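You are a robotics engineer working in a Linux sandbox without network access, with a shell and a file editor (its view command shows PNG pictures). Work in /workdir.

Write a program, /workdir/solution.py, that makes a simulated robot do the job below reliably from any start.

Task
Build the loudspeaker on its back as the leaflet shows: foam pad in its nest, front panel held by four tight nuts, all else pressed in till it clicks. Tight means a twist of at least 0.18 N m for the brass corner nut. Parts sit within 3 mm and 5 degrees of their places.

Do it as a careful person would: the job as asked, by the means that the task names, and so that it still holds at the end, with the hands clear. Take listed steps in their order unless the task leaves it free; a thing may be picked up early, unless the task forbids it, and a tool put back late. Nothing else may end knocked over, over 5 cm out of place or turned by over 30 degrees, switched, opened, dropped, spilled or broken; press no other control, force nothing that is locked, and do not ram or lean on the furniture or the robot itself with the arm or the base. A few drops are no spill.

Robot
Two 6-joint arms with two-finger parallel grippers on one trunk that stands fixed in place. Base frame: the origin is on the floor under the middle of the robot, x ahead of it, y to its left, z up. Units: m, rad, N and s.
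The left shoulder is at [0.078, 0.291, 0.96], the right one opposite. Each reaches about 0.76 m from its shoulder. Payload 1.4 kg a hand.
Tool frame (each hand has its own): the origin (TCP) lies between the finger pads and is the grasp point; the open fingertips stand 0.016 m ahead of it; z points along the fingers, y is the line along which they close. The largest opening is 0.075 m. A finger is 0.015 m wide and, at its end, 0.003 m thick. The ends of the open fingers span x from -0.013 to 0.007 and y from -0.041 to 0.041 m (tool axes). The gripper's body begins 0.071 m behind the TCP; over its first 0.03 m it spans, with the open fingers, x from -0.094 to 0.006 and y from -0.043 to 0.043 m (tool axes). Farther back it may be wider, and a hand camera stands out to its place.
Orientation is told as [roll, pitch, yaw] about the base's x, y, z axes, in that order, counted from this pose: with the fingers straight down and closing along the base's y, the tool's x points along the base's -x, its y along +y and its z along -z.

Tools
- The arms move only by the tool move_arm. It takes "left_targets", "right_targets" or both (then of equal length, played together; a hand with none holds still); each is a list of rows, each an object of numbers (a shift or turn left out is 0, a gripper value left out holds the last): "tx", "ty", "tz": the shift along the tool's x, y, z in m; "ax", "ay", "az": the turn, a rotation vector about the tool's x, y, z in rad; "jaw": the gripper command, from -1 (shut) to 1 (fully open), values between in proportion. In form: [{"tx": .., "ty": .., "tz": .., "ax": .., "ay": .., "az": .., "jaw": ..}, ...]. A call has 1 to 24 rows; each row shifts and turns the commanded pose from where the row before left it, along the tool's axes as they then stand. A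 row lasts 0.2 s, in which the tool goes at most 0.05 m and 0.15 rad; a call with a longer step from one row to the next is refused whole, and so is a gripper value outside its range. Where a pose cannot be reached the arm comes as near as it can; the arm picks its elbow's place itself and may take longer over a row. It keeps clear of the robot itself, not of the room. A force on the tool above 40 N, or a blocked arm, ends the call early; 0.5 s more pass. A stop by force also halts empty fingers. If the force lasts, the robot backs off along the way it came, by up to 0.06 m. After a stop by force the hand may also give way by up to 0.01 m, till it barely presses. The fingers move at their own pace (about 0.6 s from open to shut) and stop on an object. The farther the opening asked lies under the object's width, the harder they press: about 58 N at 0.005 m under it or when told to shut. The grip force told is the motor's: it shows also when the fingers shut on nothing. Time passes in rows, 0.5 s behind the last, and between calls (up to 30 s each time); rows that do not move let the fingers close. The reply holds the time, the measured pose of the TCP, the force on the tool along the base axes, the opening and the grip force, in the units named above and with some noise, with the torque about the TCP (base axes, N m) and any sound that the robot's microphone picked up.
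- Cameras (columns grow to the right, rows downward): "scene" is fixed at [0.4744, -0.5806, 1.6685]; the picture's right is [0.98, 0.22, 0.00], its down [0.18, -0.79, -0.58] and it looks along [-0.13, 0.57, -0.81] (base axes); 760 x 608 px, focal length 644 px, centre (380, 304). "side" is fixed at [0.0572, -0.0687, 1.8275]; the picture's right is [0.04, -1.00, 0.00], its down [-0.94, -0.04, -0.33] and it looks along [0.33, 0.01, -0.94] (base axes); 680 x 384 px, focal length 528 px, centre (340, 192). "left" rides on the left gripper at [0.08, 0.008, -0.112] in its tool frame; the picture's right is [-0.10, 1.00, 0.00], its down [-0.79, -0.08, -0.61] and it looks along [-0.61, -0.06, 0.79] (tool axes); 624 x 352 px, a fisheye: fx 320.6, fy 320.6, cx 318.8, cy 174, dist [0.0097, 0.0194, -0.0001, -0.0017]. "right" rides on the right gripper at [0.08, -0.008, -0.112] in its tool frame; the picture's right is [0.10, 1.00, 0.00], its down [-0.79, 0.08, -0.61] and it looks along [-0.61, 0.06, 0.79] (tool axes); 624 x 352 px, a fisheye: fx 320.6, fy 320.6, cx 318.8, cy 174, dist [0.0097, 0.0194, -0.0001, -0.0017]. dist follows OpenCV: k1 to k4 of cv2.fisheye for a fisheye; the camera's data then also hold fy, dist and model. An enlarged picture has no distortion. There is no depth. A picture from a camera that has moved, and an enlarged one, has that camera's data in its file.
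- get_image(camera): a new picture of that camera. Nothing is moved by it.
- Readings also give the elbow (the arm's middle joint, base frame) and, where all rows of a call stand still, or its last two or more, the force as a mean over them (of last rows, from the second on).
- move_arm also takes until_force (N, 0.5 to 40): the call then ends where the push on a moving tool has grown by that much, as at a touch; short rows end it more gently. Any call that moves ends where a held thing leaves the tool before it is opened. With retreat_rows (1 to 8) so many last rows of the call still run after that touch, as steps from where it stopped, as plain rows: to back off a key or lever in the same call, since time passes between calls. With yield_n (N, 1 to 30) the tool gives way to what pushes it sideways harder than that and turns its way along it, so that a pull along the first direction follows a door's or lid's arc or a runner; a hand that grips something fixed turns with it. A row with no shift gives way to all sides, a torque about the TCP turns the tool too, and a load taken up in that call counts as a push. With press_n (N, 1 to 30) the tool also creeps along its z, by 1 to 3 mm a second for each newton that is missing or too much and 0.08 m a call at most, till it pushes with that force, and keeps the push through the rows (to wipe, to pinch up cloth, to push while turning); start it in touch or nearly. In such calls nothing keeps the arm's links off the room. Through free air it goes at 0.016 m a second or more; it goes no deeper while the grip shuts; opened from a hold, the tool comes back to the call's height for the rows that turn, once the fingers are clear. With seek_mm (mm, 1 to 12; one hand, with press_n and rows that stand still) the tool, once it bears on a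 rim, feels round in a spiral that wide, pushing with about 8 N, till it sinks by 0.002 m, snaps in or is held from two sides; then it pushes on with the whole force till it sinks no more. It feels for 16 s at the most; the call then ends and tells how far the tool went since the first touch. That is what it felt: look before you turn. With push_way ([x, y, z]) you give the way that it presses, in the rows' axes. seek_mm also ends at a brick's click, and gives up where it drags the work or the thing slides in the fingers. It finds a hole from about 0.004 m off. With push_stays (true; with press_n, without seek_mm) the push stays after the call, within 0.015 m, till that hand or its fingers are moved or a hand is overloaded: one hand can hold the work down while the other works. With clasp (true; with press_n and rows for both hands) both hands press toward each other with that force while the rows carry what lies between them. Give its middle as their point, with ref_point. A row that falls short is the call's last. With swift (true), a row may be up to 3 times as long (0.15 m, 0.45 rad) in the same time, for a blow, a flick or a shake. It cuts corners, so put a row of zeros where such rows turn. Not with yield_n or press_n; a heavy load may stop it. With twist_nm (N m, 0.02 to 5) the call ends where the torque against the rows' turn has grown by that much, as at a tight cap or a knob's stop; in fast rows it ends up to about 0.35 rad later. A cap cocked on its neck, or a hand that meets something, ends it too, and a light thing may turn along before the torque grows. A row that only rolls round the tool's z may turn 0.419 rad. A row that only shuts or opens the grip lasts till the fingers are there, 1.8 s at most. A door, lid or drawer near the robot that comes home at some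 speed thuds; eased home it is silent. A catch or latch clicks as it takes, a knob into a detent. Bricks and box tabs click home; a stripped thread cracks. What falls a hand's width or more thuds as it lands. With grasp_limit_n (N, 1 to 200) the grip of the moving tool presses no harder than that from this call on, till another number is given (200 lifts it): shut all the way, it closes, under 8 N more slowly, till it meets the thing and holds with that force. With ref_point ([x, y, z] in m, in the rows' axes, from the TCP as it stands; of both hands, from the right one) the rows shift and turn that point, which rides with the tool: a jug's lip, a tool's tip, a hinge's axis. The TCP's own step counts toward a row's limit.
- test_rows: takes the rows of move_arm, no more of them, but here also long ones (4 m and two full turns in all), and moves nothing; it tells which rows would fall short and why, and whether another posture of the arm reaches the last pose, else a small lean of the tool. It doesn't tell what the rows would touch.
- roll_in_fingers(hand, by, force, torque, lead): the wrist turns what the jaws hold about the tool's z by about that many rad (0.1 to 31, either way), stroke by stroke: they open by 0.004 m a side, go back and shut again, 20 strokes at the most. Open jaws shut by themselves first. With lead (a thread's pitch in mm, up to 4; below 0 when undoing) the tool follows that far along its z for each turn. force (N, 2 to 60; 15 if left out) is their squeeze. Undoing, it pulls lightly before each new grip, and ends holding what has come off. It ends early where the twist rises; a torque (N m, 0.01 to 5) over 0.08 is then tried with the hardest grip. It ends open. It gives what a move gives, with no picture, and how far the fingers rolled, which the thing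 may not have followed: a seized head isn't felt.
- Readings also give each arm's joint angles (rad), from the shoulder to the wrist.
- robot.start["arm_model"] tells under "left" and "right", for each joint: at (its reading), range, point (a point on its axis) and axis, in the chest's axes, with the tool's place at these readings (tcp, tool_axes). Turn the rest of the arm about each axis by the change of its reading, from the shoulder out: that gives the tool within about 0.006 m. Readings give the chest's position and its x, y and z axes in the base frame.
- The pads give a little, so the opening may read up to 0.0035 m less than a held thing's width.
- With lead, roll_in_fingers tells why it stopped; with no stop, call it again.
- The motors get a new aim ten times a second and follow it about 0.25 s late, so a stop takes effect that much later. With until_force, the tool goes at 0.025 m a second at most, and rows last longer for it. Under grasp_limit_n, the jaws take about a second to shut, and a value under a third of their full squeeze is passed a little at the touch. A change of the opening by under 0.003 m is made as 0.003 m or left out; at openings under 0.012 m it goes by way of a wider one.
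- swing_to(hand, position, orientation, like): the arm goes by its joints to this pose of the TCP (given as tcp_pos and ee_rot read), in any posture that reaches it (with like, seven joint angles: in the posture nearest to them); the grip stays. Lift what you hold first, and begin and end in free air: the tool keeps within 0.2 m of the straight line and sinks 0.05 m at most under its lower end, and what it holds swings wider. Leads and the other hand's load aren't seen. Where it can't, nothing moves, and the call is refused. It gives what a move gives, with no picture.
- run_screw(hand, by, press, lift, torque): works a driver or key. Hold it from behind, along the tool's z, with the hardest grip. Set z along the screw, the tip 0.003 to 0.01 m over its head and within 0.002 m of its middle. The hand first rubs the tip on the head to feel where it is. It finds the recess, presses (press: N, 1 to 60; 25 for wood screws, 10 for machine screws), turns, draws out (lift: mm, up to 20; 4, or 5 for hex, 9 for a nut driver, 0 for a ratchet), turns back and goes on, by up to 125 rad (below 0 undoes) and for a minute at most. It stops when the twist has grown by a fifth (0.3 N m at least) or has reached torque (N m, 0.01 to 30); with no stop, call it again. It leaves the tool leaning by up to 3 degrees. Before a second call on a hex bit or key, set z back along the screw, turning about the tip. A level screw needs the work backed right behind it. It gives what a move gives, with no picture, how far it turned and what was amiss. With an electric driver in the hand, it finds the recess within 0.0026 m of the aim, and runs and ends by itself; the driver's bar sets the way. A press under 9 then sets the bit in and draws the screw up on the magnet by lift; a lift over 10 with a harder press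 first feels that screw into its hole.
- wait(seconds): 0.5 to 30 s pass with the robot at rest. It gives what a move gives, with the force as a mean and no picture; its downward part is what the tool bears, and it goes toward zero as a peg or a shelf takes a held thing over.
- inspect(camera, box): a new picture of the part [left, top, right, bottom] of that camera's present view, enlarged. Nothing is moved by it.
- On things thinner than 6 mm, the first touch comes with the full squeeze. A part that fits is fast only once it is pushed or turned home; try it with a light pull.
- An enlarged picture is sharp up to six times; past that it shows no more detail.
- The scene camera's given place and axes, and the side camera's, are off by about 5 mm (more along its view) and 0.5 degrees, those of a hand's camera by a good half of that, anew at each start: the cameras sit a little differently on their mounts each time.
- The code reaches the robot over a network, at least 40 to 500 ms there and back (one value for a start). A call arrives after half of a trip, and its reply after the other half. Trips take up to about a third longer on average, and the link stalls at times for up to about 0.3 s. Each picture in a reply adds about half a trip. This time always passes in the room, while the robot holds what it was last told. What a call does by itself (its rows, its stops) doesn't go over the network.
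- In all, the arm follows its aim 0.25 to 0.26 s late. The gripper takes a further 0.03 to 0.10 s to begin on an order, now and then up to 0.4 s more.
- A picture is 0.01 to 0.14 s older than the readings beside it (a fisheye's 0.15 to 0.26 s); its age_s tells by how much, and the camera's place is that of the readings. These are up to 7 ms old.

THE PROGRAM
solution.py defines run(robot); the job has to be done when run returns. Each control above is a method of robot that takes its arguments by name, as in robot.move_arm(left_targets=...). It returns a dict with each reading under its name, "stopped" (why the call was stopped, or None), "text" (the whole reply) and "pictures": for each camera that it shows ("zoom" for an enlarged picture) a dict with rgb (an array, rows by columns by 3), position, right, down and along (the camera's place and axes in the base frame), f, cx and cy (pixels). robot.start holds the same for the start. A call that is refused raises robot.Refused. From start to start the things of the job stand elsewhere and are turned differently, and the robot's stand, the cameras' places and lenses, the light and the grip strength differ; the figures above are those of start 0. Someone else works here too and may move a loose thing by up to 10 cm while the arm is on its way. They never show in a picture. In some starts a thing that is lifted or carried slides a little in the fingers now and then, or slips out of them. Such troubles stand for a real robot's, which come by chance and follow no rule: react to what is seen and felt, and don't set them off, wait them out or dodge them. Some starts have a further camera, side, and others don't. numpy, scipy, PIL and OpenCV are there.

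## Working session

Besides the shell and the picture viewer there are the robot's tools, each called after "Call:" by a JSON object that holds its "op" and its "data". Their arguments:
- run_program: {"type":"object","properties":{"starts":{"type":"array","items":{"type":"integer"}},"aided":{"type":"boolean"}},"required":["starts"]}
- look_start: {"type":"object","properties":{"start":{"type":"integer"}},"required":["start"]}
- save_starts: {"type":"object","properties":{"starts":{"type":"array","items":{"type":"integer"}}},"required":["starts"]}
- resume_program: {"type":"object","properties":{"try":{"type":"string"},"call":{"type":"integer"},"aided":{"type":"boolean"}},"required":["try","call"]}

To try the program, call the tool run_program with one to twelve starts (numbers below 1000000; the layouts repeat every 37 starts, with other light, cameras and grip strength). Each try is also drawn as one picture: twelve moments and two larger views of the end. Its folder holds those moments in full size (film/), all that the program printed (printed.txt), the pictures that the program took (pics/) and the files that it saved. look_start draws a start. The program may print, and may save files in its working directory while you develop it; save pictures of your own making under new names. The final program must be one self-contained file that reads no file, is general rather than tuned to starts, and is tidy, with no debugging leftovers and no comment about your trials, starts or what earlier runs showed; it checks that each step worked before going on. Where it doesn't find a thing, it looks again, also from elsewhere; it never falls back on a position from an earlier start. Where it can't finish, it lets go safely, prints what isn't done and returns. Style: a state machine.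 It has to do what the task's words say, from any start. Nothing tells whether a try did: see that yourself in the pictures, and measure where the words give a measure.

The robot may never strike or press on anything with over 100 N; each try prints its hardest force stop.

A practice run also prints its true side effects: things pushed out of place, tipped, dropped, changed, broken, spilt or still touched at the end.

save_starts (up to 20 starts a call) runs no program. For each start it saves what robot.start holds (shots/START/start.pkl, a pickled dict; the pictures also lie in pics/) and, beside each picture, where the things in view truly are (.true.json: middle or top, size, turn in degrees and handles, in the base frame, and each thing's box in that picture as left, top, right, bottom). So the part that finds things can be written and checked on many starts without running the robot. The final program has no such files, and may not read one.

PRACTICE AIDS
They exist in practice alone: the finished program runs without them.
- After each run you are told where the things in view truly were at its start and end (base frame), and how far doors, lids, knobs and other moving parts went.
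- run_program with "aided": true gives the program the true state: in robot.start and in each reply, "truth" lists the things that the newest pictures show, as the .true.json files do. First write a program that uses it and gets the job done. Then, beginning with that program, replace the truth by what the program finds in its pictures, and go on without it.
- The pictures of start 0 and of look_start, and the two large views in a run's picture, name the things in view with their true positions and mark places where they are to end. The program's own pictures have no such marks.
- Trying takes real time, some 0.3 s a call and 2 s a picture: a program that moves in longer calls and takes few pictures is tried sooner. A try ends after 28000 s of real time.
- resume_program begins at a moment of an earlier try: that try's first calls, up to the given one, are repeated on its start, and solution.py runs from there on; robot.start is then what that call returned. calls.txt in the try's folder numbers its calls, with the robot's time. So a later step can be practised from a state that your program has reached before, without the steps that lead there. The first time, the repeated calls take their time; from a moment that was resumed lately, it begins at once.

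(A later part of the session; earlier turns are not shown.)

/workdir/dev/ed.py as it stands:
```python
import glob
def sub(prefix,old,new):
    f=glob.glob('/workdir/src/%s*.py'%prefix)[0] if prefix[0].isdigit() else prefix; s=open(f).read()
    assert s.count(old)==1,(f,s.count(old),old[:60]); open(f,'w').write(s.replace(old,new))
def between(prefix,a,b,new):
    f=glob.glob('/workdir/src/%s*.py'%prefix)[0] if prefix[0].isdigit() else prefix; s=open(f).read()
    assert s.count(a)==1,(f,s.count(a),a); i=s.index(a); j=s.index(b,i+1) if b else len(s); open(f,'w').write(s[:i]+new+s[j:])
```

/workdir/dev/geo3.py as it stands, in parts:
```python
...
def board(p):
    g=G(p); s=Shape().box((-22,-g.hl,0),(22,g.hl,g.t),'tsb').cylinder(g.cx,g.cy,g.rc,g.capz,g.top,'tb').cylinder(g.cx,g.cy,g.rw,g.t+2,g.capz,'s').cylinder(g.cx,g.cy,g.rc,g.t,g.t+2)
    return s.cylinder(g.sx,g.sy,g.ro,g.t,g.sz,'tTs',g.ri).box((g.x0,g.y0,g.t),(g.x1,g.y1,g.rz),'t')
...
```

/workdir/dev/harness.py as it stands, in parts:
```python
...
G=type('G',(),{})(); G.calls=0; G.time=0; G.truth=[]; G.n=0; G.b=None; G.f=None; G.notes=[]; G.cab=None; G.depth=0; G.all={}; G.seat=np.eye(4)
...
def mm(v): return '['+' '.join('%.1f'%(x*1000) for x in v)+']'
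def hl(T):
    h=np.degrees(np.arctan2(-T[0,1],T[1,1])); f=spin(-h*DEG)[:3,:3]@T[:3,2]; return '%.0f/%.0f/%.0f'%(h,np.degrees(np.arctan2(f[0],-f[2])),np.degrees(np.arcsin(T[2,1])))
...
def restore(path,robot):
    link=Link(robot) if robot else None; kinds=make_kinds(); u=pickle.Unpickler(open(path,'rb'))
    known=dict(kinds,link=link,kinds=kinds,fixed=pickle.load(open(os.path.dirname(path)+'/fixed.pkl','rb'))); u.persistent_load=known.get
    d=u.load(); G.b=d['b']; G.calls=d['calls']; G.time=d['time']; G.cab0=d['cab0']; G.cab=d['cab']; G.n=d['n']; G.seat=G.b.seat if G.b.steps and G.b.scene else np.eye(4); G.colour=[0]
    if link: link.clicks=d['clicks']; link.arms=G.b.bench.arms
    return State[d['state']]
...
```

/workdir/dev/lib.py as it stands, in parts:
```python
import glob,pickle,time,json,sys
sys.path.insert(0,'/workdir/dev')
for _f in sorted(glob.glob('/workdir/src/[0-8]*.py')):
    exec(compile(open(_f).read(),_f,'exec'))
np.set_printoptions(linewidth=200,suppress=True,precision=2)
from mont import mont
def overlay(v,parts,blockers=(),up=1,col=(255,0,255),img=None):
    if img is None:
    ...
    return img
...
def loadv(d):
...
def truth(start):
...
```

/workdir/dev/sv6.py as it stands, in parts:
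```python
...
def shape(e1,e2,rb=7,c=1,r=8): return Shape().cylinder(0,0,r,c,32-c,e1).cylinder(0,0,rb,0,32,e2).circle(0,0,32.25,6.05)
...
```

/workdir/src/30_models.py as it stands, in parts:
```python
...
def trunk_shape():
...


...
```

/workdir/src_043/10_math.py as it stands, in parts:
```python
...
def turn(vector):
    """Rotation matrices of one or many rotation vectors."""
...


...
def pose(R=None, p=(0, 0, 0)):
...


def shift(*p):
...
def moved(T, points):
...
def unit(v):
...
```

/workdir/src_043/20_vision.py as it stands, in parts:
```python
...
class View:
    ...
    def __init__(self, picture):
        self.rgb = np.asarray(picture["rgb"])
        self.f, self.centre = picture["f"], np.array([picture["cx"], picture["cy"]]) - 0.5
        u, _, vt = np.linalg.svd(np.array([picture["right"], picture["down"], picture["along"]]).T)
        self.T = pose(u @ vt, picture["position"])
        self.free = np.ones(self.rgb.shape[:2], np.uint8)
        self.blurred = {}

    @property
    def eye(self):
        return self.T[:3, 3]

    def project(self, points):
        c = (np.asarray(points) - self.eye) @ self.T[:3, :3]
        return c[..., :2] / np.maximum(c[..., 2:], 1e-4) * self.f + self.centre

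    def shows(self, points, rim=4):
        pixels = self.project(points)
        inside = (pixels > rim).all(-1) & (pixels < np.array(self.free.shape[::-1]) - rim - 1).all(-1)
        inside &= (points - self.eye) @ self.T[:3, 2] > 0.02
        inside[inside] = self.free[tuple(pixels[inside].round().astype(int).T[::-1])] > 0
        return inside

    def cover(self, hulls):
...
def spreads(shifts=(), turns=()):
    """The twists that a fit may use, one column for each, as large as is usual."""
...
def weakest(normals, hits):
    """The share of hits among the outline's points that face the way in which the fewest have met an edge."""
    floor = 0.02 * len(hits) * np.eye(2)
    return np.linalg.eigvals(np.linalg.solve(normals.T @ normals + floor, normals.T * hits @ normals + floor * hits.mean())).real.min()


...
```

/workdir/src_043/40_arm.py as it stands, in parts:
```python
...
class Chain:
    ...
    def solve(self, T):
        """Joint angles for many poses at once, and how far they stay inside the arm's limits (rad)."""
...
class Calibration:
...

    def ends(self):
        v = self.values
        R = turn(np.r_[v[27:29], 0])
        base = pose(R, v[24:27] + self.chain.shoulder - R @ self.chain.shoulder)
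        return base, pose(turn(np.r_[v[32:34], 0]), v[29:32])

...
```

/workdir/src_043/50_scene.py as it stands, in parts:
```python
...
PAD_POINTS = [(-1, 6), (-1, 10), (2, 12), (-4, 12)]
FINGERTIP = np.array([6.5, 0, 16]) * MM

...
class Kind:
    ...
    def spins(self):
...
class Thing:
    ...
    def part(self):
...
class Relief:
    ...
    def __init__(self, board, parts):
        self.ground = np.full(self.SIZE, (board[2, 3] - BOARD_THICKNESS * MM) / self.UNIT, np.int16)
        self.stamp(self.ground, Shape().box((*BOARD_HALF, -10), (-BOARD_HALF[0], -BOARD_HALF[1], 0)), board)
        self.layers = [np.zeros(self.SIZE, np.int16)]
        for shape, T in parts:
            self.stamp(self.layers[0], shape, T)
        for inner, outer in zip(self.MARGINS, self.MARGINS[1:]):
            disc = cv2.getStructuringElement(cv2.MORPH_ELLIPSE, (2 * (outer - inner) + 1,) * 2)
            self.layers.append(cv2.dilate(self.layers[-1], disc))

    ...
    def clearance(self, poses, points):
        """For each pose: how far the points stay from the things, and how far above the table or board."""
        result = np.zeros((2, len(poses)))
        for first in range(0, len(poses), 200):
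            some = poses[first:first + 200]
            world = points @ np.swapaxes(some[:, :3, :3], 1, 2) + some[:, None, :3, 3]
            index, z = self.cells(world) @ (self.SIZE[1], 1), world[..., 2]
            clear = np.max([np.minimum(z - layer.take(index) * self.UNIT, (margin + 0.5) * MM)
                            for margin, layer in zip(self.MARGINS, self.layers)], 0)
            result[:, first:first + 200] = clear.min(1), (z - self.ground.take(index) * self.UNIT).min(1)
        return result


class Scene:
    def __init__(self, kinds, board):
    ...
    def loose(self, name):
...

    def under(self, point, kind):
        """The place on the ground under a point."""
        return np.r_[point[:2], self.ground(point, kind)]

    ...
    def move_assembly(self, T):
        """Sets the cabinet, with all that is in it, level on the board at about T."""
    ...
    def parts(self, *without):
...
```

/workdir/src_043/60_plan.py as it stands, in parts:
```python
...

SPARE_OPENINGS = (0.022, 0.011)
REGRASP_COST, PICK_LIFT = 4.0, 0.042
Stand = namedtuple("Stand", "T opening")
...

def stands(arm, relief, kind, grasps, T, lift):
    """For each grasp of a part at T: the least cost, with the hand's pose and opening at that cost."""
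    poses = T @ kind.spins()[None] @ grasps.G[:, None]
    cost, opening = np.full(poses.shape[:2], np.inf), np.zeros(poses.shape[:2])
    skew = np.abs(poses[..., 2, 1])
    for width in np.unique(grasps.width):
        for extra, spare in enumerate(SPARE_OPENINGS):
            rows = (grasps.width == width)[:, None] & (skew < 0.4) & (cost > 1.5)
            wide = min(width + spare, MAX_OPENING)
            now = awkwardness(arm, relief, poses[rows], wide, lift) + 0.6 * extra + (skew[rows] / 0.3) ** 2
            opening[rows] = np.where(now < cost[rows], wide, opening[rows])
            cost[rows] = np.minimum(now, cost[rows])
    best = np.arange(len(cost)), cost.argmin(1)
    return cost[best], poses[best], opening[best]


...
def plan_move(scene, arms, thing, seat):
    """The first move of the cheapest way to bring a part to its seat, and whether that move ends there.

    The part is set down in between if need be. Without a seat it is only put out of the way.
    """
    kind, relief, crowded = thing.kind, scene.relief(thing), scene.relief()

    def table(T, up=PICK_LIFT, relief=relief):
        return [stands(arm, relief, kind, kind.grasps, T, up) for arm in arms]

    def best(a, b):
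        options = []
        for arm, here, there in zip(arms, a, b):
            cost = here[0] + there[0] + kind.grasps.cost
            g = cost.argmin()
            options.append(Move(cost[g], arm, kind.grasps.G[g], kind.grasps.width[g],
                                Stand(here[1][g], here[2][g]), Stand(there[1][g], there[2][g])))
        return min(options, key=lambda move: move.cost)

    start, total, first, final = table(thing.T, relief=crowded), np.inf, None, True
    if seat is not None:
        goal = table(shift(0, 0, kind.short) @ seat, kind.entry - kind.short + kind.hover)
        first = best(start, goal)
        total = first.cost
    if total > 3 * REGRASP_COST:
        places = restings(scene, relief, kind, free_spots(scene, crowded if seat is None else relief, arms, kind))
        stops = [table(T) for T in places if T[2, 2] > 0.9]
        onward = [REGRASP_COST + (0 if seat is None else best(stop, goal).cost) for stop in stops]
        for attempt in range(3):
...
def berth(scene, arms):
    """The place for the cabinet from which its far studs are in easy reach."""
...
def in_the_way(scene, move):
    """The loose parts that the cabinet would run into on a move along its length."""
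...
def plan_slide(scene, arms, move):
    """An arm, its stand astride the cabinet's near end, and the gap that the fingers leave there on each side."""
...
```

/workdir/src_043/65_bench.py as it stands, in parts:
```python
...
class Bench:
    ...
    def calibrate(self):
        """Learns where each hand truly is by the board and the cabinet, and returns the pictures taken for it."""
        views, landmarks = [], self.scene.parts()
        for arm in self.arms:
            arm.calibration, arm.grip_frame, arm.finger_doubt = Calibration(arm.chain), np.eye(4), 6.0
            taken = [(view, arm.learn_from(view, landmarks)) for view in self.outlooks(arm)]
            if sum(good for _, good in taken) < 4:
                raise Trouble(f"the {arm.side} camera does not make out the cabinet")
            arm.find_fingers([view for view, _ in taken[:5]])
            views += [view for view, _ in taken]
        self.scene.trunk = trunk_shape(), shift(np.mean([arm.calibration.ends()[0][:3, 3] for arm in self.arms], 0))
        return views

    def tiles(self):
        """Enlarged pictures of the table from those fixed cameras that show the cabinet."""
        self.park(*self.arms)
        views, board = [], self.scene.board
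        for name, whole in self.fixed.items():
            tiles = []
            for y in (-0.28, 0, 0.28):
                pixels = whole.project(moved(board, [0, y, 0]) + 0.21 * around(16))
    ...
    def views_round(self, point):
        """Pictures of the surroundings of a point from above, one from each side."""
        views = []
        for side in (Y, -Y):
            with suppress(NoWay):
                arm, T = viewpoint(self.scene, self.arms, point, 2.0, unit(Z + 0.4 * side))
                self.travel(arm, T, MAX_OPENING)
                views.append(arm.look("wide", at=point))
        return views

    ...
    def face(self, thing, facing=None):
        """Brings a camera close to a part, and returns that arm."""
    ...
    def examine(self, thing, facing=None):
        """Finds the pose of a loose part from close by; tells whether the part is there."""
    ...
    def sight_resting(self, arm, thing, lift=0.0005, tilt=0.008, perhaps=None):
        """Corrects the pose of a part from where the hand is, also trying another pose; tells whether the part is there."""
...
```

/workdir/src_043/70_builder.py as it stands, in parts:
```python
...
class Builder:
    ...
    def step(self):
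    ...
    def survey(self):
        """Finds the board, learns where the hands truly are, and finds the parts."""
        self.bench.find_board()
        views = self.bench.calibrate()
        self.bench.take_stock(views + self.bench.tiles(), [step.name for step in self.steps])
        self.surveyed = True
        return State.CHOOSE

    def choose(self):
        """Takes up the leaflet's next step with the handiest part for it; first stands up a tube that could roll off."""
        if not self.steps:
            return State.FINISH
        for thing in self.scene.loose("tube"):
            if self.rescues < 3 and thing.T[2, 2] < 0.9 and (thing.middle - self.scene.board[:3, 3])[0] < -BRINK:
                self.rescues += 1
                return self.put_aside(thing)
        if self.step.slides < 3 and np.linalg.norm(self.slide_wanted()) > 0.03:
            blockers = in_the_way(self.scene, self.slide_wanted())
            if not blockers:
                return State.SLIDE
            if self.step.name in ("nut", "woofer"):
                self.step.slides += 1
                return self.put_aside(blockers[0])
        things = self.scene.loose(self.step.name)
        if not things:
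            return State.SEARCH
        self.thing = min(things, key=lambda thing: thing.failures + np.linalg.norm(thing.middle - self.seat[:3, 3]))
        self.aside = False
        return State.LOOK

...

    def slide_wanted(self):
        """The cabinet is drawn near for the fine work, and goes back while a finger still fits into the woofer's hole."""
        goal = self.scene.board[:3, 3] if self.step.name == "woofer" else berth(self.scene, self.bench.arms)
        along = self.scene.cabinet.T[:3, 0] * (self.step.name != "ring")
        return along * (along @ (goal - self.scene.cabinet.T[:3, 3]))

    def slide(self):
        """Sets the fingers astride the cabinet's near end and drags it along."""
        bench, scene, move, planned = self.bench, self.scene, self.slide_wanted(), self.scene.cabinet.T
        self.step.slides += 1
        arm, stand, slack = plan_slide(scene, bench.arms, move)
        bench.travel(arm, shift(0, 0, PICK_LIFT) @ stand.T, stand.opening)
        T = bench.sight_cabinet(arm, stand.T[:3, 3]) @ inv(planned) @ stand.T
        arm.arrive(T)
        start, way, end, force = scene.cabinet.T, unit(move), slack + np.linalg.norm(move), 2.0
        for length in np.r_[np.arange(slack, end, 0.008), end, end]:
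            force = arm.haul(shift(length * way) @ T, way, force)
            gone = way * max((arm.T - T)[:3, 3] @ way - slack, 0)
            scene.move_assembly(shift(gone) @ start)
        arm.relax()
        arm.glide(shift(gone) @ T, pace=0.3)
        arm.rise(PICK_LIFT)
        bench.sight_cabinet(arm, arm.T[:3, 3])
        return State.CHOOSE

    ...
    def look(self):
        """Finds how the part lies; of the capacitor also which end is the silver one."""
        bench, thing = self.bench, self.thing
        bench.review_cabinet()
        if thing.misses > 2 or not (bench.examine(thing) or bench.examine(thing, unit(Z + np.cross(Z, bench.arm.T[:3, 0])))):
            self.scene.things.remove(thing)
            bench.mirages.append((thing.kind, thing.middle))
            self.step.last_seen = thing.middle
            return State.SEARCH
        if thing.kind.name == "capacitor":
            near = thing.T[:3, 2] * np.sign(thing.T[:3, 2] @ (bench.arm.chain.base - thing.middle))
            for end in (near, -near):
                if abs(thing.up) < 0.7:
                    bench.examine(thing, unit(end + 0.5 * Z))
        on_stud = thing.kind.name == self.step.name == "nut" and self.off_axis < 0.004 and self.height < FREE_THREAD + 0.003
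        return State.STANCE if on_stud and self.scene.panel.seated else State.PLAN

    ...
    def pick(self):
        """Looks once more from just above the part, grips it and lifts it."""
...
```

```bash
cd /workdir/dev && export OMP_NUM_THREADS=1 OPENBLAS_NUM_THREADS=1 && python3 - <<'E'
from ed import *
sub('65','''        self.scene.trunk = trunk_shape(), shift(np.mean([arm.calibration.ends()[0][:3, 3] for arm in self.arms], 0))
        return views
''','''        return views

    def find_trunk(self, views):
        """Finds the robot's own shelf in the views; the shoulders tell its place only within a centimetre."""
        T = shift(np.mean([arm.calibration.base_shift for arm in self.arms], 0))
        twists = spreads(np.diag([0.007, 0.003, 0.001]), [0.006 * Z])
        found = fit(views, [(trunk_shape(), T)], T[:3, 3], twists, self.scene.parts())
        self.scene.trunk = trunk_shape(), found.move @ T if found.score > SEEN else T
''')
sub('40','''    def ends(self):
        v = self.values
        R = turn(np.r_[v[27:29], 0])
        base = pose(R, v[24:27] + self''','''    @property
    def base_shift(self):
        return self.values[24:27]

    def ends(self):
        v = self.values
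        R = turn(np.r_[v[27:29], 0])
        base = pose(R, self.base_shift + self''')
sub('70','''        views = self.bench.calibrate()
''','''        views = self.bench.calibrate()
        self.bench.find_trunk(views)
''')
sub('70','''                    bench.examine(thing, unit(end + 0.5 * Z))
''','''                    with suppress(NoWay):
                        bench.sight_resting(bench.face(thing, unit(end + 0.5 * Z)), thing)
''')
sub('60','''def stands(arm, relief, kind, grasps, T, lift):
    """For each grasp of a part at T: the least cost, with the hand's pose and opening at that cost."""
    poses = T @ kind.spins()[None] @ grasps.G[:, None]
    cost, opening = np.full(poses.shape[:2], np.inf), np.zeros(poses.shape[:2])
    skew = np.abs(poses[..., 2, 1])
''','''def stands(arm, relief, kind, grasps, T, lift, askew=(0,)):
    """For each grasp of a part at T: the least cost, with the hand's pose and opening at that cost.

    The hand may stand askew to the part by one of these angles; the pads then turn the part as they shut.
    """
    pads = T @ kind.spins()[None] @ grasps.G[:, None] @ shift(PAD)
    poses = np.hstack([pose(turn(Z * angle) @ pads[..., :3, :3], pads[..., :3, 3]) for angle in askew]) @ shift(-PAD)
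    cost, opening = np.full(poses.shape[:2], np.inf), np.zeros(poses.shape[:2])
    skew = np.hypot(poses[..., 2, 1], np.repeat(askew, pads.shape[1]))
''')
sub('50','''FINGERTIP = np.array([6.5, 0, 16]) * MM''','''PAD, FINGERTIP = np.array([0, 0, 10]) * MM, np.array([6.5, 0, 16]) * MM''')
sub('60','''    def table(T, up=PICK_LIFT, relief=relief):
        return [stands(arm, relief, kind, kind.grasps, T, up) for arm in arms]
''','''    def table(T, up=PICK_LIFT, relief=relief, askew=(0,)):
        return [stands(arm, relief, kind, kind.grasps, T, up, askew) for arm in arms]
''')
sub('60','''    start, total, first, final = table(thing.T, relief=crowded), np.inf, None, True
''','''    crowded.leeway = np.clip(0.001 * (thing.failures - 1), 0, 0.003)
    start = table(thing.T, relief=crowded, askew=ASKEW if thing.failures and kind.lying else (0,))
    total, first, final = np.inf, None, True
''')
sub('60','''    The part is set down in between if need be. Without a seat it is only put out of the way.
''','''    The part is set down in between if need be. Without a seat it is only put out of the way.
    The more often no way has been found, the less room the hand asks for where it takes the part.
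''')
sub('60','''SPARE_OPENINGS = (0.022, 0.011)
''','''SPARE_OPENINGS, ASKEW = (0.022, 0.011), np.array([0, 7, -7, 14, -14]) * DEG
''')
sub('50','''        self.layers = [np.zeros(self.SIZE, np.int16)]
''','''        self.layers, self.leeway = [np.zeros(self.SIZE, np.int16)], 0.0
''')
sub('50','''        return result


class Scene''','''        return result + self.leeway


class Scene''')
sub('50','''    def under(self, point, kind):''','''    def hemmed_in(self, thing):
        """Whether a part lies between the cabinet's first place and the robot."""
        x, y, _ = moved(inv(self.board), thing.middle)
        return x < -0.11 and abs(y) < 0.13

    def under(self, point, kind):''')
between('70','    def slide_wanted','    def slide(self)','''    def slide_wanted(self):
        """The cabinet is drawn near for the fine work, and goes back while a finger still fits into the woofer's hole.

        It gives way to a part that cannot be taken from before it.
        """
        scene, along, least = self.scene, self.scene.cabinet.T[:3, 0], 0.03
        goal = scene.board[:3, 3] if self.step.name == "woofer" else berth(scene, self.bench.arms)
        if any(thing.failures and scene.hemmed_in(thing) for thing in scene.loose(self.step.name)):
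            goal, least = moved(scene.board, 0.03 * X), 0.012
        length = along @ (goal - scene.cabinet.T[:3, 3])
        return along * length * (abs(length) > least and self.step.name != "ring")

''')
sub('70','np.linalg.norm(self.slide_wanted()) > 0.03:','self.slide_wanted().any():')
sub('20','''    return np.linalg.eigvals(np.linalg.solve(normals.T @ normals + floor, normals.T * hits @ normals + floor * hits.mean())).real.min()''',
'''    shares = np.linalg.solve(normals.T @ normals + floor, normals.T * hits @ normals + floor * hits.mean())
    return np.linalg.eigvals(shares).real.min()''')
E
cat > t15.py <<'E'
from harness import *
restore(sys.argv[1],None)
b=G.b; S=b.scene; t=b.thing; kind=t.kind; arms=b.bench.arms
S.trunk=(trunk_shape(),shift(-.001,0,0)@S.board@inv(shift(G.cab0[0],G.cab0[1],.7705)))
for slide in (0,1):
    if slide:
        mv=b.slide_wanted(); print(mv,in_the_way(S,mv)); a,st,g=plan_slide(S,arms,mv); print(a.side,hl(st.T),g); S.move_assembly(shift(mv)@S.cabinet.T)
    for t.failures in range(5):
        c=time.time()
        try: m,fin=plan_move(S,arms,t,b.seat); print(t.failures,m.arm.side,'%.1f'%m.cost,fin,hl(m.pick.T),hl(m.place.T),mm(m.G[:3,3]),m.pick.opening,time.time()-c)
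        except NoWay: print(t.failures,'noway',time.time()-c)
E
python3 t15.py ../runs/043_start4/ck0100.pkl
```

```text
0 noway 6.582029104232788
1 noway 5.851134777069092
2 noway 5.817091464996338
3 right 13.4 False 89/0/15 45/0/0 [12.0 0.0 8.0] 0.027 5.783090591430664
4 left 5.6 False 82/-5/15 -0/-5/0 [11.8 0.0 7.0] 0.027 5.688025712966919
[0.03 0.   0.  ] []
left -90/0/0 0.011
0 noway 7.432040214538574
1 noway 7.841497898101807
2 noway 7.964690446853638
3 right 8.4 False 89/0/15 45/0/0 [12.0 0.0 8.0] 0.027 8.511059284210205
4 left 4.5 False 82/-15/15 -0/-15/0 [12.6 0.0 16.8] 0.027 9.318140983581543
```

```bash
cd /workdir
cd dev && python3 names.py | grep -v "unused local"
```

```text
unused: ['run']
unused methods: ['survey', 'choose', 'slide', 'search', 'plan', 'check', 'stance', 'screw', 'tighten', 'recover', 'finish']
long lines: []
```

Call:
{"op": "run_program", "data": {"starts": [4,15,12,20,21,22,23,24,25,26], "aided": true}}

```text
start 4: the program ran to its end; ended at 2367 s after 1133 calls; force stops 0; side effects: none; picture: runs/044_start4/film.png
truly, at the start (base frame, m): yellow foam pad middle [0.401, 0.369, 0.784], turned -90.0 degrees; cream front panel middle [0.326, 0.222, 0.789], turned -90.0 degrees; green crossover board middle [0.225, 0.429, 0.785], turned 121.0 degrees; blue capacitor middle [0.189, 0.121, 0.779], turned 63.0 degrees; brass corner nut middle [0.221, -0.086, 0.776], turned -90.0 degrees; brass corner nut middle [0.221, -0.144, 0.776], turned -90.0 degrees; brass corner nut middle [0.221, -0.202, 0.776], turned -90.0 degrees; brass corner nut middle [0.221, -0.26, 0.776], turned -90.0 degrees; woofer middle [0.406, -0.116, 0.803], turned -90.0 degrees; silver trim ring middle [0.406, -0.256, 0.775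], turned -90.0 degrees; tweeter middle [0.283, -0.287, 0.786], turned 172.0 degrees; grey port tube middle [0.312, -0.106, 0.785], turned -93.0 degrees; grey port tube middle [0.247, -0.06, 0.785], turned 174.0 degrees; speaker cabinet middle [0.326, 0.044, 0.823], turned -90.0 degrees; speaker work board middle [0.326, 0.044, 0.773], turned -90.0 degrees; loudspeaker leaflet middle [0.578, -0.05, 0.893], turned -90.0 degrees
truly, at the end (base frame, m): yellow foam pad middle [0.307, 0.044, 0.794], turned -90.0 degrees; cream front panel middle [0.353, 0.045, 0.86], turned -90.0 degrees; green crossover board middle [0.404, 0.044, 0.795], turned -91.0 degrees; blue capacitor middle [0.404, 0.025, 0.801], turned 53.0 degrees; brass corner nut middle [0.255, -0.012, 0.87], turned -111.0 degrees; brass corner nut middle [0.45, 0.1, 0.87], turned 84.0 degrees; brass corner nut middle [0.256, 0.102, 0.87], turned -130.0 degrees; brass corner nut middle [0.449, -0.014, 0.87], turned -14.0 degrees; woofer middle [0.317, 0.045, 0.856], turned 150.0 degrees; silver trim ring middle [0.317, 0.045, 0.873], turned -40.0 degrees; tweeter middle [0.423, 0.044, 0.865], turned -8.0 degrees; grey port tube middle [0.389, 0.0, 0.855], turned -113.0 degrees; grey port tube middle [0.39, 0.088, 0.855], turned -84.0 degrees; lighter trigger middle [0.465, 0.706, 0.788], slid to -0.0 (shut 0.0, open 0.003); coffee pot middle [0.52, -0.363, 0.805], turned 90.0 degrees; music box lid middle [0.518, -0.73, 0.84], turned to -0.0 degrees (shut 0.0, open 100.0)
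truly, parts that move: lighter trigger slides from 0 (shut) to 3 (open) mm: -0 at the start, -0 to -0 on the way, -0 at the end; music box lid turns from 0 (shut) to 100 (open) degrees: -0 at the start, -0 to -0 on the way, -0 at the end; coffee mill crank turns from 0 (shut) to 360 (open) degrees: 0 at the start, 0 to 0 on the way, 0 at the end
left: [] t 2366 cpu 136 mem 315 capacitor:noway capacitor:noway capacitor:noway capacitor:PICK:OutOfReach capacitor:search

start 15: the program ran to its end; ended at 2635 s after 1544 calls; force stops 0; side effects: none; picture: runs/044_start15/film.png
truly, at the start (base frame, m): yellow foam pad middle [0.451, 0.319, 0.784], turned -90.0 degrees; cream front panel middle [0.376, 0.172, 0.789], turned -90.0 degrees; green crossover board middle [0.221, 0.354, 0.784], turned 21.0 degrees; blue capacitor middle [0.336, 0.287, 0.779], turned -154.0 degrees; brass corner nut middle [0.271, -0.136, 0.776], turned -90.0 degrees; brass corner nut middle [0.271, -0.194, 0.776], turned -90.0 degrees; brass corner nut middle [0.271, -0.252, 0.776], turned -90.0 degrees; brass corner nut middle [0.268, -0.307, 0.776], turned 175.0 degrees; woofer middle [0.456, -0.166, 0.803], turned -90.0 degrees; silver trim ring middle [0.456, -0.306, 0.775], turned -90.0 degrees; tweeter middle [0.348, -0.146, 0.786], turned -90.0 degrees; grey port tube middle [0.328, -0.306, 0.784], turned -143.0 degrees; grey port tube middle [0.303, -0.393, 0.78], turned -69.0 degrees; speaker cabinet middle [0.376, -0.006, 0.823], turned -90.0 degrees; speaker work board middle [0.376, -0.006, 0.773], turned -90.0 degrees; loudspeaker leaflet middle [0.64, -0.098, 0.893], turned -89.0 degrees
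truly, at the end (base frame, m): yellow foam pad middle [0.328, -0.005, 0.794], turned -89.0 degrees; cream front panel middle [0.374, -0.002, 0.86], turned -89.0 degrees; green crossover board middle [0.427, -0.002, 0.795], turned -88.0 degrees; blue capacitor middle [0.427, -0.021, 0.801], turned 74.0 degrees; brass corner nut middle [0.279, -0.062, 0.87], turned 119.0 degrees; brass corner nut middle [0.535, 0.09, 0.78], turned -6.0 degrees; brass corner nut middle [0.47, 0.056, 0.87], turned -140.0 degrees; brass corner nut middle [0.276, 0.052, 0.87], turned -119.0 degrees; woofer middle [0.456, -0.166, 0.803], turned -90.0 degrees; silver trim ring middle [0.456, -0.306, 0.775], turned -90.0 degrees; tweeter middle [0.348, -0.146, 0.786], turned -90.0 degrees; grey port tube middle [0.328, -0.305, 0.784], turned -143.0 degrees; grey port tube middle [0.303, -0.394, 0.78], turned -68.0 degrees; lighter trigger middle [0.516, 0.655, 0.788], slid to -0.0 (shut 0.0, open 0.003); coffee pot middle [0.57, -0.413, 0.805], turned 90.0 degrees; candle lighter middle [0.513, 0.641, 0.772], turned -100.0 degrees
truly, parts that move: lighter trigger slides from 0 (shut) to 3 (open) mm: -0 at the start, -0 to -0 on the way, -0 at the end
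left: ['nut', 'tube', 'tube', 'tweeter', 'woofer', 'ring'] t 2634 cpu 147 mem 269 capacitor:SET_DOWN:Stopped capacitor:search nut:STANCE:Lost nut:search nut:search nut:search nut:search nut:search nut:search nut:search nut:search nut:search

start 12: the program ran to its end; ended at 2339 s after 1143 calls; force stops 0; side effects: none; picture: runs/044_start12/film.png
truly, at the start (base frame, m): yellow foam pad middle [0.601, 0.369, 0.784], turned -90.0 degrees; cream front panel middle [0.526, 0.222, 0.789], turned -90.0 degrees; green crossover board middle [0.444, 0.422, 0.785], turned 114.0 degrees; blue capacitor middle [0.496, 0.413, 0.779], turned -19.0 degrees; brass corner nut middle [0.421, -0.086, 0.776], turned -90.0 degrees; brass corner nut middle [0.421, -0.144, 0.776], turned -90.0 degrees; brass corner nut middle [0.421, -0.202, 0.776], turned -90.0 degrees; brass corner nut middle [0.394, -0.251, 0.776], turned -7.0 degrees; woofer middle [0.606, -0.116, 0.803], turned -90.0 degrees; silver trim ring middle [0.606, -0.256, 0.775], turned -90.0 degrees; tweeter middle [0.469, -0.065, 0.786], turned -67.0 degrees; grey port tube middle [0.499, -0.271, 0.785], turned -3.0 degrees; grey port tube middle [0.484, -0.371, 0.773], turned -172.0 degrees; speaker cabinet middle [0.526, 0.044, 0.823], turned -90.0 degrees; speaker work board middle [0.526, 0.044, 0.773], turned -90.0 degrees
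truly, at the end (base frame, m): yellow foam pad middle [0.479, 0.047, 0.794], turned 92.0 degrees; cream front panel middle [0.523, 0.048, 0.86], turned -88.0 degrees; green crossover board middle [0.575, 0.05, 0.795], turned -88.0 degrees; blue capacitor middle [0.576, 0.031, 0.801], turned 32.0 degrees; brass corner nut middle [0.428, -0.013, 0.87], turned 122.0 degrees; brass corner nut middle [0.618, 0.108, 0.87], turned -97.0 degrees; brass corner nut middle [0.424, 0.101, 0.87], turned -67.0 degrees; brass corner nut middle [0.622, -0.006, 0.87], turned 1.0 degrees; woofer middle [0.487, 0.047, 0.856], turned -58.0 degrees; silver trim ring middle [0.487, 0.047, 0.873], turned -58.0 degrees; tweeter middle [0.593, 0.05, 0.865], turned -109.0 degrees; grey port tube middle [0.561, 0.005, 0.855], turned 128.0 degrees; grey port tube middle [0.558, 0.093, 0.855], turned -128.0 degrees
truly, parts that move: lighter trigger slides from 0 (shut) to 3 (open) mm: -0 at the start, -0 to -0 on the way, -0 at the end; music box lid turns from 0 (shut) to 100 (open) degrees: -0 at the start, -0 to -0 on the way, -0 at the end
left: [] t 2339 cpu 82 mem 204

start 20: the program ran to its end; ended at 68 s after 42 calls; force stops 0; side effects: none; picture: runs/044_start20/film.png
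truly, at the start (base frame, m): yellow foam pad middle [0.501, 0.319, 0.784], turned -90.0 degrees; cream front panel middle [0.426, 0.172, 0.789], turned -90.0 degrees; green crossover board middle [0.277, 0.354, 0.785], turned -153.0 degrees; blue capacitor middle [0.607, 0.369, 0.768], turned -23.0 degrees; brass corner nut middle [0.293, -0.107, 0.776], turned -65.0 degrees; brass corner nut middle [0.321, -0.194, 0.776], turned -90.0 degrees; brass corner nut middle [0.321, -0.252, 0.776], turned -90.0 degrees; brass corner nut middle [0.312, -0.305, 0.776], turned 132.0 degrees; woofer middle [0.506, -0.166, 0.803], turned -90.0 degrees; silver trim ring middle [0.506, -0.306, 0.775], turned -90.0 degrees; tweeter middle [0.398, -0.146, 0.786], turned -90.0 degrees; grey port tube middle [0.406, -0.187, 0.785], turned -10.0 degrees; grey port tube middle [0.388, -0.438, 0.773], turned -16.0 degrees; speaker cabinet middle [0.426, -0.006, 0.823], turned -90.0 degrees; speaker work board middle [0.426, -0.006, 0.773], turned -90.0 degrees; loudspeaker leaflet middle [0.68, -0.091, 0.893], turned -89.0 degrees
truly, at the end (base frame, m): yellow foam pad middle [0.501, 0.319, 0.784], turned -90.0 degrees; cream front panel middle [0.426, 0.172, 0.789], turned -90.0 degrees; green crossover board middle [0.277, 0.354, 0.785], turned -153.0 degrees; blue capacitor middle [0.607, 0.369, 0.768], turned -23.0 degrees; brass corner nut middle [0.293, -0.107, 0.776], turned -65.0 degrees; brass corner nut middle [0.321, -0.194, 0.776], turned -90.0 degrees; brass corner nut middle [0.321, -0.252, 0.776], turned -90.0 degrees; brass corner nut middle [0.312, -0.305, 0.776], turned 132.0 degrees; woofer middle [0.506, -0.166, 0.803], turned -90.0 degrees; silver trim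 ring middle [0.506, -0.306, 0.775], turned -90.0 degrees; tweeter middle [0.398, -0.146, 0.786], turned -90.0 degrees; grey port tube middle [0.406, -0.187, 0.785], turned -10.0 degrees; grey port tube middle [0.388, -0.438, 0.773], turned -16.0 degrees; lighter trigger middle [0.565, 0.656, 0.788], slid to -0.0 (shut 0.0, open 0.003); candle snuffer middle [0.627, 0.613, 0.782], turned -92.0 degrees
truly, parts that move: lighter trigger slides from 0 (shut) to 3 (open) mm: -0 at the start, -0 to -0 on the way, -0 at the end
left: ['crossover', 'capacitor', 'foam', 'panel', 'nut', 'nut', 'nut', 'nut', 'tube', 'tube', 'tweeter', 'woofer', 'ring'] t 68 cpu 3 mem 181 crossover:SURVEY:Trouble crossover:SURVEY:OutOfReach crossover:SURVEY:OutOfReach crossover:SURVEY:OutOfReach

start 21: the program ran to its end; ended at 2300 s after 1161 calls; force stops 0; side effects: none; picture: runs/044_start21/film.png
truly, at the start (base frame, m): yellow foam pad middle [0.451, 0.269, 0.784], turned -90.0 degrees; cream front panel middle [0.376, 0.122, 0.789], turned -90.0 degrees; green crossover board middle [0.237, 0.301, 0.785], turned 114.0 degrees; blue capacitor middle [0.311, 0.283, 0.779], turned 126.0 degrees; brass corner nut middle [0.259, -0.188, 0.776], turned -28.0 degrees; brass corner nut middle [0.271, -0.244, 0.776], turned -90.0 degrees; brass corner nut middle [0.271, -0.302, 0.776], turned -90.0 degrees; brass corner nut middle [0.271, -0.36, 0.776], turned -90.0 degrees; woofer middle [0.456, -0.216, 0.803], turned -90.0 degrees; silver trim ring middle [0.456, -0.356, 0.775], turned -90.0 degrees; tweeter middle [0.316, -0.353, 0.786], turned 14.0 degrees; grey port tube middle [0.32, -0.413, 0.785], turned -91.0 degrees; grey port tube middle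 [0.236, -0.133, 0.785], turned -77.0 degrees; speaker cabinet middle [0.376, -0.056, 0.823], turned -90.0 degrees; speaker work board middle [0.376, -0.056, 0.773], turned -90.0 degrees; loudspeaker leaflet middle [0.636, -0.141, 0.893], turned -88.0 degrees
truly, at the end (base frame, m): yellow foam pad middle [0.329, -0.054, 0.794], turned -93.0 degrees; cream front panel middle [0.375, -0.055, 0.86], turned -92.0 degrees; green crossover board middle [0.427, -0.057, 0.795], turned -92.0 degrees; blue capacitor middle [0.426, -0.076, 0.801], turned -17.0 degrees; brass corner nut middle [0.276, -0.108, 0.87], turned -41.0 degrees; brass corner nut middle [0.475, -0.002, 0.87], turned 145.0 degrees; brass corner nut middle [0.281, 0.006, 0.87], turned -26.0 degrees; brass corner nut middle [0.47, -0.116, 0.87], turned 16.0 degrees; woofer middle [0.339, -0.053, 0.856], turned -62.0 degrees; silver trim ring middle [0.339, -0.053, 0.873], turned -34.0 degrees; tweeter middle [0.445, -0.058, 0.865], turned 38.0 degrees; grey port tube middle [0.41, -0.1, 0.855], turned -159.0 degrees; grey port tube middle [0.414, -0.012, 0.855], turned -84.0 degrees; lighter trigger middle [0.515, 0.606, 0.788], slid to -0.0 (shut 0.0, open 0.003); candle lighter middle [0.513, 0.591, 0.772], turned -100.0 degrees; coffee pot middle [0.57, -0.463, 0.805], turned 90.0 degrees
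truly, parts that move: lighter trigger slides from 0 (shut) to 3 (open) mm: -0 at the start, -0 to -0 on the way, -0 at the end; music box lid turns from 0 (shut) to 100 (open) degrees: -0 at the start, -0 to -0 on the way, -0 at the end
left: [] t 2300 cpu 90 mem 266 ring:search

start 22: the program ran to its end; ended at 2167 s after 1215 calls; force stops 0; side effects: none; picture: runs/044_start22/film.png
truly, at the start (base frame, m): yellow foam pad middle [0.451, 0.369, 0.784], turned -90.0 degrees; cream front panel middle [0.376, 0.222, 0.789], turned -90.0 degrees; green crossover board middle [0.328, 0.42, 0.785], turned 4.0 degrees; blue capacitor middle [0.512, 0.417, 0.779], turned 0.0 degrees; brass corner nut middle [0.271, -0.086, 0.776], turned -90.0 degrees; brass corner nut middle [0.271, -0.144, 0.776], turned -90.0 degrees; brass corner nut middle [0.271, -0.202, 0.776], turned -90.0 degrees; brass corner nut middle [0.271, -0.26, 0.776], turned -90.0 degrees; woofer middle [0.456, -0.116, 0.803], turned -90.0 degrees; silver trim ring middle [0.456, -0.256, 0.775], turned -90.0 degrees; tweeter middle [0.333, -0.289, 0.786], turned 157.0 degrees; grey port tube middle [0.299, -0.15, 0.784], turned -158.0 degrees; grey port tube middle [0.255, -0.314, 0.784], turned -84.0 degrees; speaker cabinet middle [0.376, 0.044, 0.823], turned -90.0 degrees; speaker work board middle [0.376, 0.044, 0.773], turned -90.0 degrees; loudspeaker leaflet middle [0.646, -0.046, 0.893], turned -90.0 degrees
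truly, at the end (base frame, m): yellow foam pad middle [0.331, 0.042, 0.794], turned -90.0 degrees; cream front panel middle [0.377, 0.043, 0.86], turned -90.0 degrees; green crossover board middle [0.429, 0.043, 0.795], turned -89.0 degrees; blue capacitor middle [0.429, 0.024, 0.801], turned 61.0 degrees; brass corner nut middle [0.28, -0.015, 0.87], turned -115.0 degrees; brass corner nut middle [0.473, 0.101, 0.87], turned 143.0 degrees; brass corner nut middle [0.28, 0.099, 0.87], turned -70.0 degrees; brass corner nut middle [0.474, -0.013, 0.87], turned -60.0 degrees; woofer middle [0.341, 0.043, 0.856], turned -60.0 degrees; silver trim ring middle [0.341, 0.043, 0.873], turned -32.0 degrees; tweeter middle [0.447, 0.044, 0.865], turned -173.0 degrees; grey port tube middle [0.414, 0.0, 0.855], turned -97.0 degrees; grey port tube middle [0.414, 0.088, 0.855], turned -70.0 degrees; lighter trigger middle [0.515, 0.706, 0.788], slid to -0.0 (shut 0.0, open 0.003); coffee pot middle [0.57, -0.363, 0.805], turned 90.0 degrees
truly, parts that move: lighter trigger slides from 0 (shut) to 3 (open) mm: -0 at the start, -0 to -0 on the way, -0 at the end; music box lid turns from 0 (shut) to 100 (open) degrees: -0 at the start, -0 to -0 on the way, -0 at the end
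left: [] t 2167 cpu 105 mem 259 crossover:search woofer:INSERT:Trouble woofer:INSERT:Trouble woofer:INSERT:Trouble

start 23: the program ran to its end; ended at 55 s after 40 calls; force stops 0; side effects: none; picture: runs/044_start23/film.png
truly, at the start (base frame, m): yellow foam pad middle [0.501, 0.269, 0.784], turned -90.0 degrees; cream front panel middle [0.426, 0.122, 0.789], turned -90.0 degrees; green crossover board middle [0.28, 0.269, 0.785], turned -137.0 degrees; blue capacitor middle [0.397, 0.244, 0.779], turned 47.0 degrees; brass corner nut middle [0.321, -0.186, 0.776], turned -90.0 degrees; brass corner nut middle [0.321, -0.244, 0.776], turned -90.0 degrees; brass corner nut middle [0.289, -0.281, 0.776], turned 81.0 degrees; brass corner nut middle [0.321, -0.36, 0.776], turned -90.0 degrees; woofer middle [0.506, -0.216, 0.803], turned -90.0 degrees; silver trim ring middle [0.506, -0.356, 0.775], turned -90.0 degrees; tweeter middle [0.524, -0.454, 0.78], turned 0.0 degrees; grey port tube middle [0.355, -0.222, 0.785], turned 19.0 degrees; grey port tube middle [0.311, -0.418, 0.785], turned -171.0 degrees; speaker cabinet middle [0.426, -0.056, 0.823], turned -90.0 degrees; speaker work board middle [0.426, -0.056, 0.773], turned -90.0 degrees; loudspeaker leaflet middle [0.685, -0.136, 0.893], turned -90.0 degrees
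truly, at the end (base frame, m): yellow foam pad middle [0.501, 0.269, 0.784], turned -90.0 degrees; cream front panel middle [0.426, 0.122, 0.789], turned -90.0 degrees; green crossover board middle [0.28, 0.269, 0.785], turned -137.0 degrees; blue capacitor middle [0.397, 0.244, 0.779], turned 47.0 degrees; brass corner nut middle [0.321, -0.186, 0.776], turned -90.0 degrees; brass corner nut middle [0.321, -0.244, 0.776], turned -90.0 degrees; brass corner nut middle [0.289, -0.281, 0.776], turned 81.0 degrees; brass corner nut middle [0.321, -0.36, 0.776], turned -90.0 degrees; woofer middle [0.506, -0.216, 0.803], turned -90.0 degrees; silver trim ring middle [0.506, -0.356, 0.775], turned -90.0 degrees; tweeter middle [0.524, -0.454, 0.78], turned 0.0 degrees; grey port tube middle [0.355, -0.222, 0.785], turned 19.0 degrees; grey port tube middle [0.311, -0.418, 0.785], turned -171.0 degrees; lighter trigger middle [0.566, 0.605, 0.788], slid to -0.0 (shut 0.0, open 0.003); candle snuffer middle [0.627, 0.563, 0.782], turned -92.0 degrees
truly, parts that move: lighter trigger slides from 0 (shut) to 3 (open) mm: -0 at the start, -0 to -0 on the way, -0 at the end
left: ['crossover', 'capacitor', 'foam', 'panel', 'nut', 'nut', 'nut', 'nut', 'tube', 'tube', 'tweeter', 'woofer', 'ring'] t 55 cpu 3 mem 181 crossover:SURVEY:Trouble crossover:SURVEY:OutOfReach crossover:SURVEY:OutOfReach crossover:SURVEY:OutOfReach

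start 24: the program ran to its end; ended at 2342 s after 1295 calls; force stops 1, the hardest at 42 N; side effects: none; picture: runs/044_start24/film.png
truly, at the start (base frame, m): yellow foam pad middle [0.451, 0.319, 0.784], turned -90.0 degrees; cream front panel middle [0.376, 0.172, 0.789], turned -90.0 degrees; green crossover board middle [0.238, 0.328, 0.785], turned 179.0 degrees; blue capacitor middle [0.416, 0.374, 0.779], turned 97.0 degrees; brass corner nut middle [0.271, -0.136, 0.776], turned -90.0 degrees; brass corner nut middle [0.271, -0.194, 0.776], turned -90.0 degrees; brass corner nut middle [0.271, -0.252, 0.776], turned -90.0 degrees; brass corner nut middle [0.259, -0.285, 0.776], turned -92.0 degrees; woofer middle [0.456, -0.166, 0.803], turned -90.0 degrees; silver trim ring middle [0.456, -0.306, 0.775], turned -90.0 degrees; tweeter middle [0.343, -0.181, 0.786], turned 120.0 degrees; grey port tube middle [0.245, -0.356, 0.785], turned -94.0 degrees; grey port tube middle [0.296, -0.349, 0.785], turned -3.0 degrees; speaker cabinet middle [0.376, -0.006, 0.823], turned -90.0 degrees; speaker work board middle [0.376, -0.006, 0.773], turned -90.0 degrees; loudspeaker leaflet middle [0.628, -0.1, 0.893], turned -90.0 degrees
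truly, at the end (base frame, m): yellow foam pad middle [0.333, -0.006, 0.794], turned -90.0 degrees; cream front panel middle [0.378, -0.007, 0.86], turned -91.0 degrees; green crossover board middle [0.431, -0.008, 0.795], turned -90.0 degrees; blue capacitor middle [0.43, -0.027, 0.801], turned -39.0 degrees; brass corner nut middle [0.281, -0.064, 0.87], turned 120.0 degrees; brass corner nut middle [0.476, 0.049, 0.87], turned -141.0 degrees; brass corner nut middle [0.282, 0.05, 0.87], turned -48.0 degrees; brass corner nut middle [0.475, -0.065, 0.87], turned -122.0 degrees; woofer middle [0.342, -0.007, 0.856], turned -60.0 degrees; silver trim ring middle [0.342, -0.007, 0.873], turned -29.0 degrees; tweeter middle [0.448, -0.008, 0.865], turned 120.0 degrees; grey port tube middle [0.416, 0.036, 0.855], turned -108.0 degrees; grey port tube middle [0.415, -0.052, 0.855], turned -173.0 degrees; lighter trigger middle [0.515, 0.656, 0.788], slid to -0.0 (shut 0.0, open 0.003); candle lighter middle [0.513, 0.641, 0.772], turned -100.0 degrees; coffee pot middle [0.57, -0.413, 0.805], turned 90.0 degrees
truly, parts that move: lighter trigger slides from 0 (shut) to 3 (open) mm: -0 at the start, -0 to -0 on the way, -0 at the end; music box lid turns from 0 (shut) to 100 (open) degrees: -0 at the start, -0 to -0 on the way, -0 at the end
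left: [] t 2342 cpu 102 mem 252 capacitor:search nut:PICK:Stopped nut:search nut:INSERT:Stopped nut:search tube:PICK:Stopped tube:search tube:INSERT:Trouble

start 25: the program ran to its end; ended at 2509 s after 1317 calls; force stops 0; side effects: none; picture: runs/044_start25/film.png
truly, at the start (base frame, m): yellow foam pad middle [0.601, 0.369, 0.784], turned -90.0 degrees; cream front panel middle [0.526, 0.222, 0.789], turned -90.0 degrees; green crossover board middle [0.383, 0.418, 0.785], turned -171.0 degrees; blue capacitor middle [0.512, 0.337, 0.779], turned 75.0 degrees; brass corner nut middle [0.421, -0.086, 0.776], turned -90.0 degrees; brass corner nut middle [0.421, -0.144, 0.776], turned -90.0 degrees; brass corner nut middle [0.421, -0.202, 0.776], turned -90.0 degrees; brass corner nut middle [0.421, -0.26, 0.776], turned -90.0 degrees; woofer middle [0.606, -0.116, 0.803], turned -90.0 degrees; silver trim ring middle [0.606, -0.256, 0.775], turned -90.0 degrees; tweeter middle [0.498, -0.096, 0.786], turned -90.0 degrees; grey port tube middle [0.507, -0.152, 0.785], turned -42.0 degrees; grey port tube middle [0.501, -0.3, 0.785], turned -134.0 degrees; speaker cabinet middle [0.526, 0.044, 0.823], turned -90.0 degrees; speaker work board middle [0.526, 0.044, 0.773], turned -90.0 degrees
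truly, at the end (base frame, m): yellow foam pad middle [0.477, 0.039, 0.794], turned 90.0 degrees; cream front panel middle [0.521, 0.041, 0.86], turned -90.0 degrees; green crossover board middle [0.574, 0.04, 0.795], turned -90.0 degrees; blue capacitor middle [0.574, 0.021, 0.801], turned 31.0 degrees; brass corner nut middle [0.425, -0.016, 0.87], turned 121.0 degrees; brass corner nut middle [0.619, 0.097, 0.87], turned -96.0 degrees; brass corner nut middle [0.425, 0.098, 0.87], turned -54.0 degrees; brass corner nut middle [0.619, -0.017, 0.87], turned -93.0 degrees; woofer middle [0.485, 0.041, 0.856], turned -60.0 degrees; silver trim ring middle [0.485, 0.041, 0.873], turned -31.0 degrees; tweeter middle [0.591, 0.041, 0.865], turned -76.0 degrees; grey port tube middle [0.558, -0.003, 0.855], turned 174.0 degrees; grey port tube middle [0.558, 0.085, 0.855], turned -97.0 degrees
truly, parts that move: lighter trigger slides from 0 (shut) to 3 (open) mm: -0 at the start, -0 to -0 on the way, -0 at the end
left: [] t 2509 cpu 101 mem 222 panel:PICK:Stopped panel:search panel:INSERT:Stopped nut:search nut:SCREW:Stopped ring:INSERT:Stopped

start 26: the program ran to its end; ended at 3492 s after 2139 calls; force stops 1, the hardest at 44 N; side effects: none; picture: runs/044_start26/film.png
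truly, at the start (base frame, m): yellow foam pad middle [0.551, 0.269, 0.784], turned -90.0 degrees; cream front panel middle [0.476, 0.122, 0.789], turned -90.0 degrees; green crossover board middle [0.343, 0.317, 0.785], turned 66.0 degrees; blue capacitor middle [0.55, 0.321, 0.779], turned -142.0 degrees; brass corner nut middle [0.339, -0.154, 0.776], turned -163.0 degrees; brass corner nut middle [0.358, -0.246, 0.776], turned 166.0 degrees; brass corner nut middle [0.371, -0.302, 0.776], turned -90.0 degrees; brass corner nut middle [0.371, -0.36, 0.776], turned -90.0 degrees; woofer middle [0.556, -0.216, 0.803], turned -90.0 degrees; silver trim ring middle [0.556, -0.356, 0.775], turned -90.0 degrees; tweeter middle [0.407, -0.203, 0.786], turned -2.0 degrees; grey port tube middle [0.388, -0.414, 0.784], turned -162.0 degrees; grey port tube middle [0.332, -0.39, 0.784], turned 166.0 degrees; speaker cabinet middle [0.476, -0.056, 0.823], turned -90.0 degrees; speaker work board middle [0.476, -0.056, 0.773], turned -90.0 degrees
truly, at the end (base frame, m): yellow foam pad middle [0.356, -0.052, 0.794], turned -93.0 degrees; cream front panel middle [0.4, -0.054, 0.86], turned -92.0 degrees; green crossover board middle [0.452, -0.056, 0.795], turned -92.0 degrees; blue capacitor middle [0.451, -0.075, 0.801], turned -176.0 degrees; brass corner nut middle [0.301, -0.107, 0.87], turned -153.0 degrees; brass corner nut middle [0.499, -0.001, 0.87], turned 165.0 degrees; brass corner nut middle [0.305, 0.007, 0.87], turned -38.0 degrees; brass corner nut middle [0.494, -0.115, 0.87], turned 81.0 degrees; woofer middle [0.555, -0.215, 0.803], turned -90.0 degrees; silver trim ring middle [0.555, -0.355, 0.775], turned -90.0 degrees; tweeter middle [0.473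, -0.059, 0.874], turned 91.0 degrees; grey port tube middle [0.435, -0.099, 0.855], turned -128.0 degrees; grey port tube middle [0.438, -0.012, 0.855], turned 5.0 degrees
truly, parts that move: lighter trigger slides from 0 (shut) to 3 (open) mm: -0 at the start, -0 to -0 on the way, -0 at the end; music box lid turns from 0 (shut) to 100 (open) degrees: -0 at the start, -0 to -0 on the way, -0 at the end
left: ['tweeter', 'woofer', 'ring'] t 3491 cpu 136 mem 240 crossover:INSERT:Stopped capacitor:SET_DOWN:Stopped capacitor:search nut:PICK:Stopped nut:search tweeter:INSERT:Stopped tweeter:search tweeter:INSERT:Trouble tweeter:INSERT:Trouble tweeter:INSERT:Trouble tweeter:PRESS:OutOfReach tweeter:PRESS:OutOfReach
```

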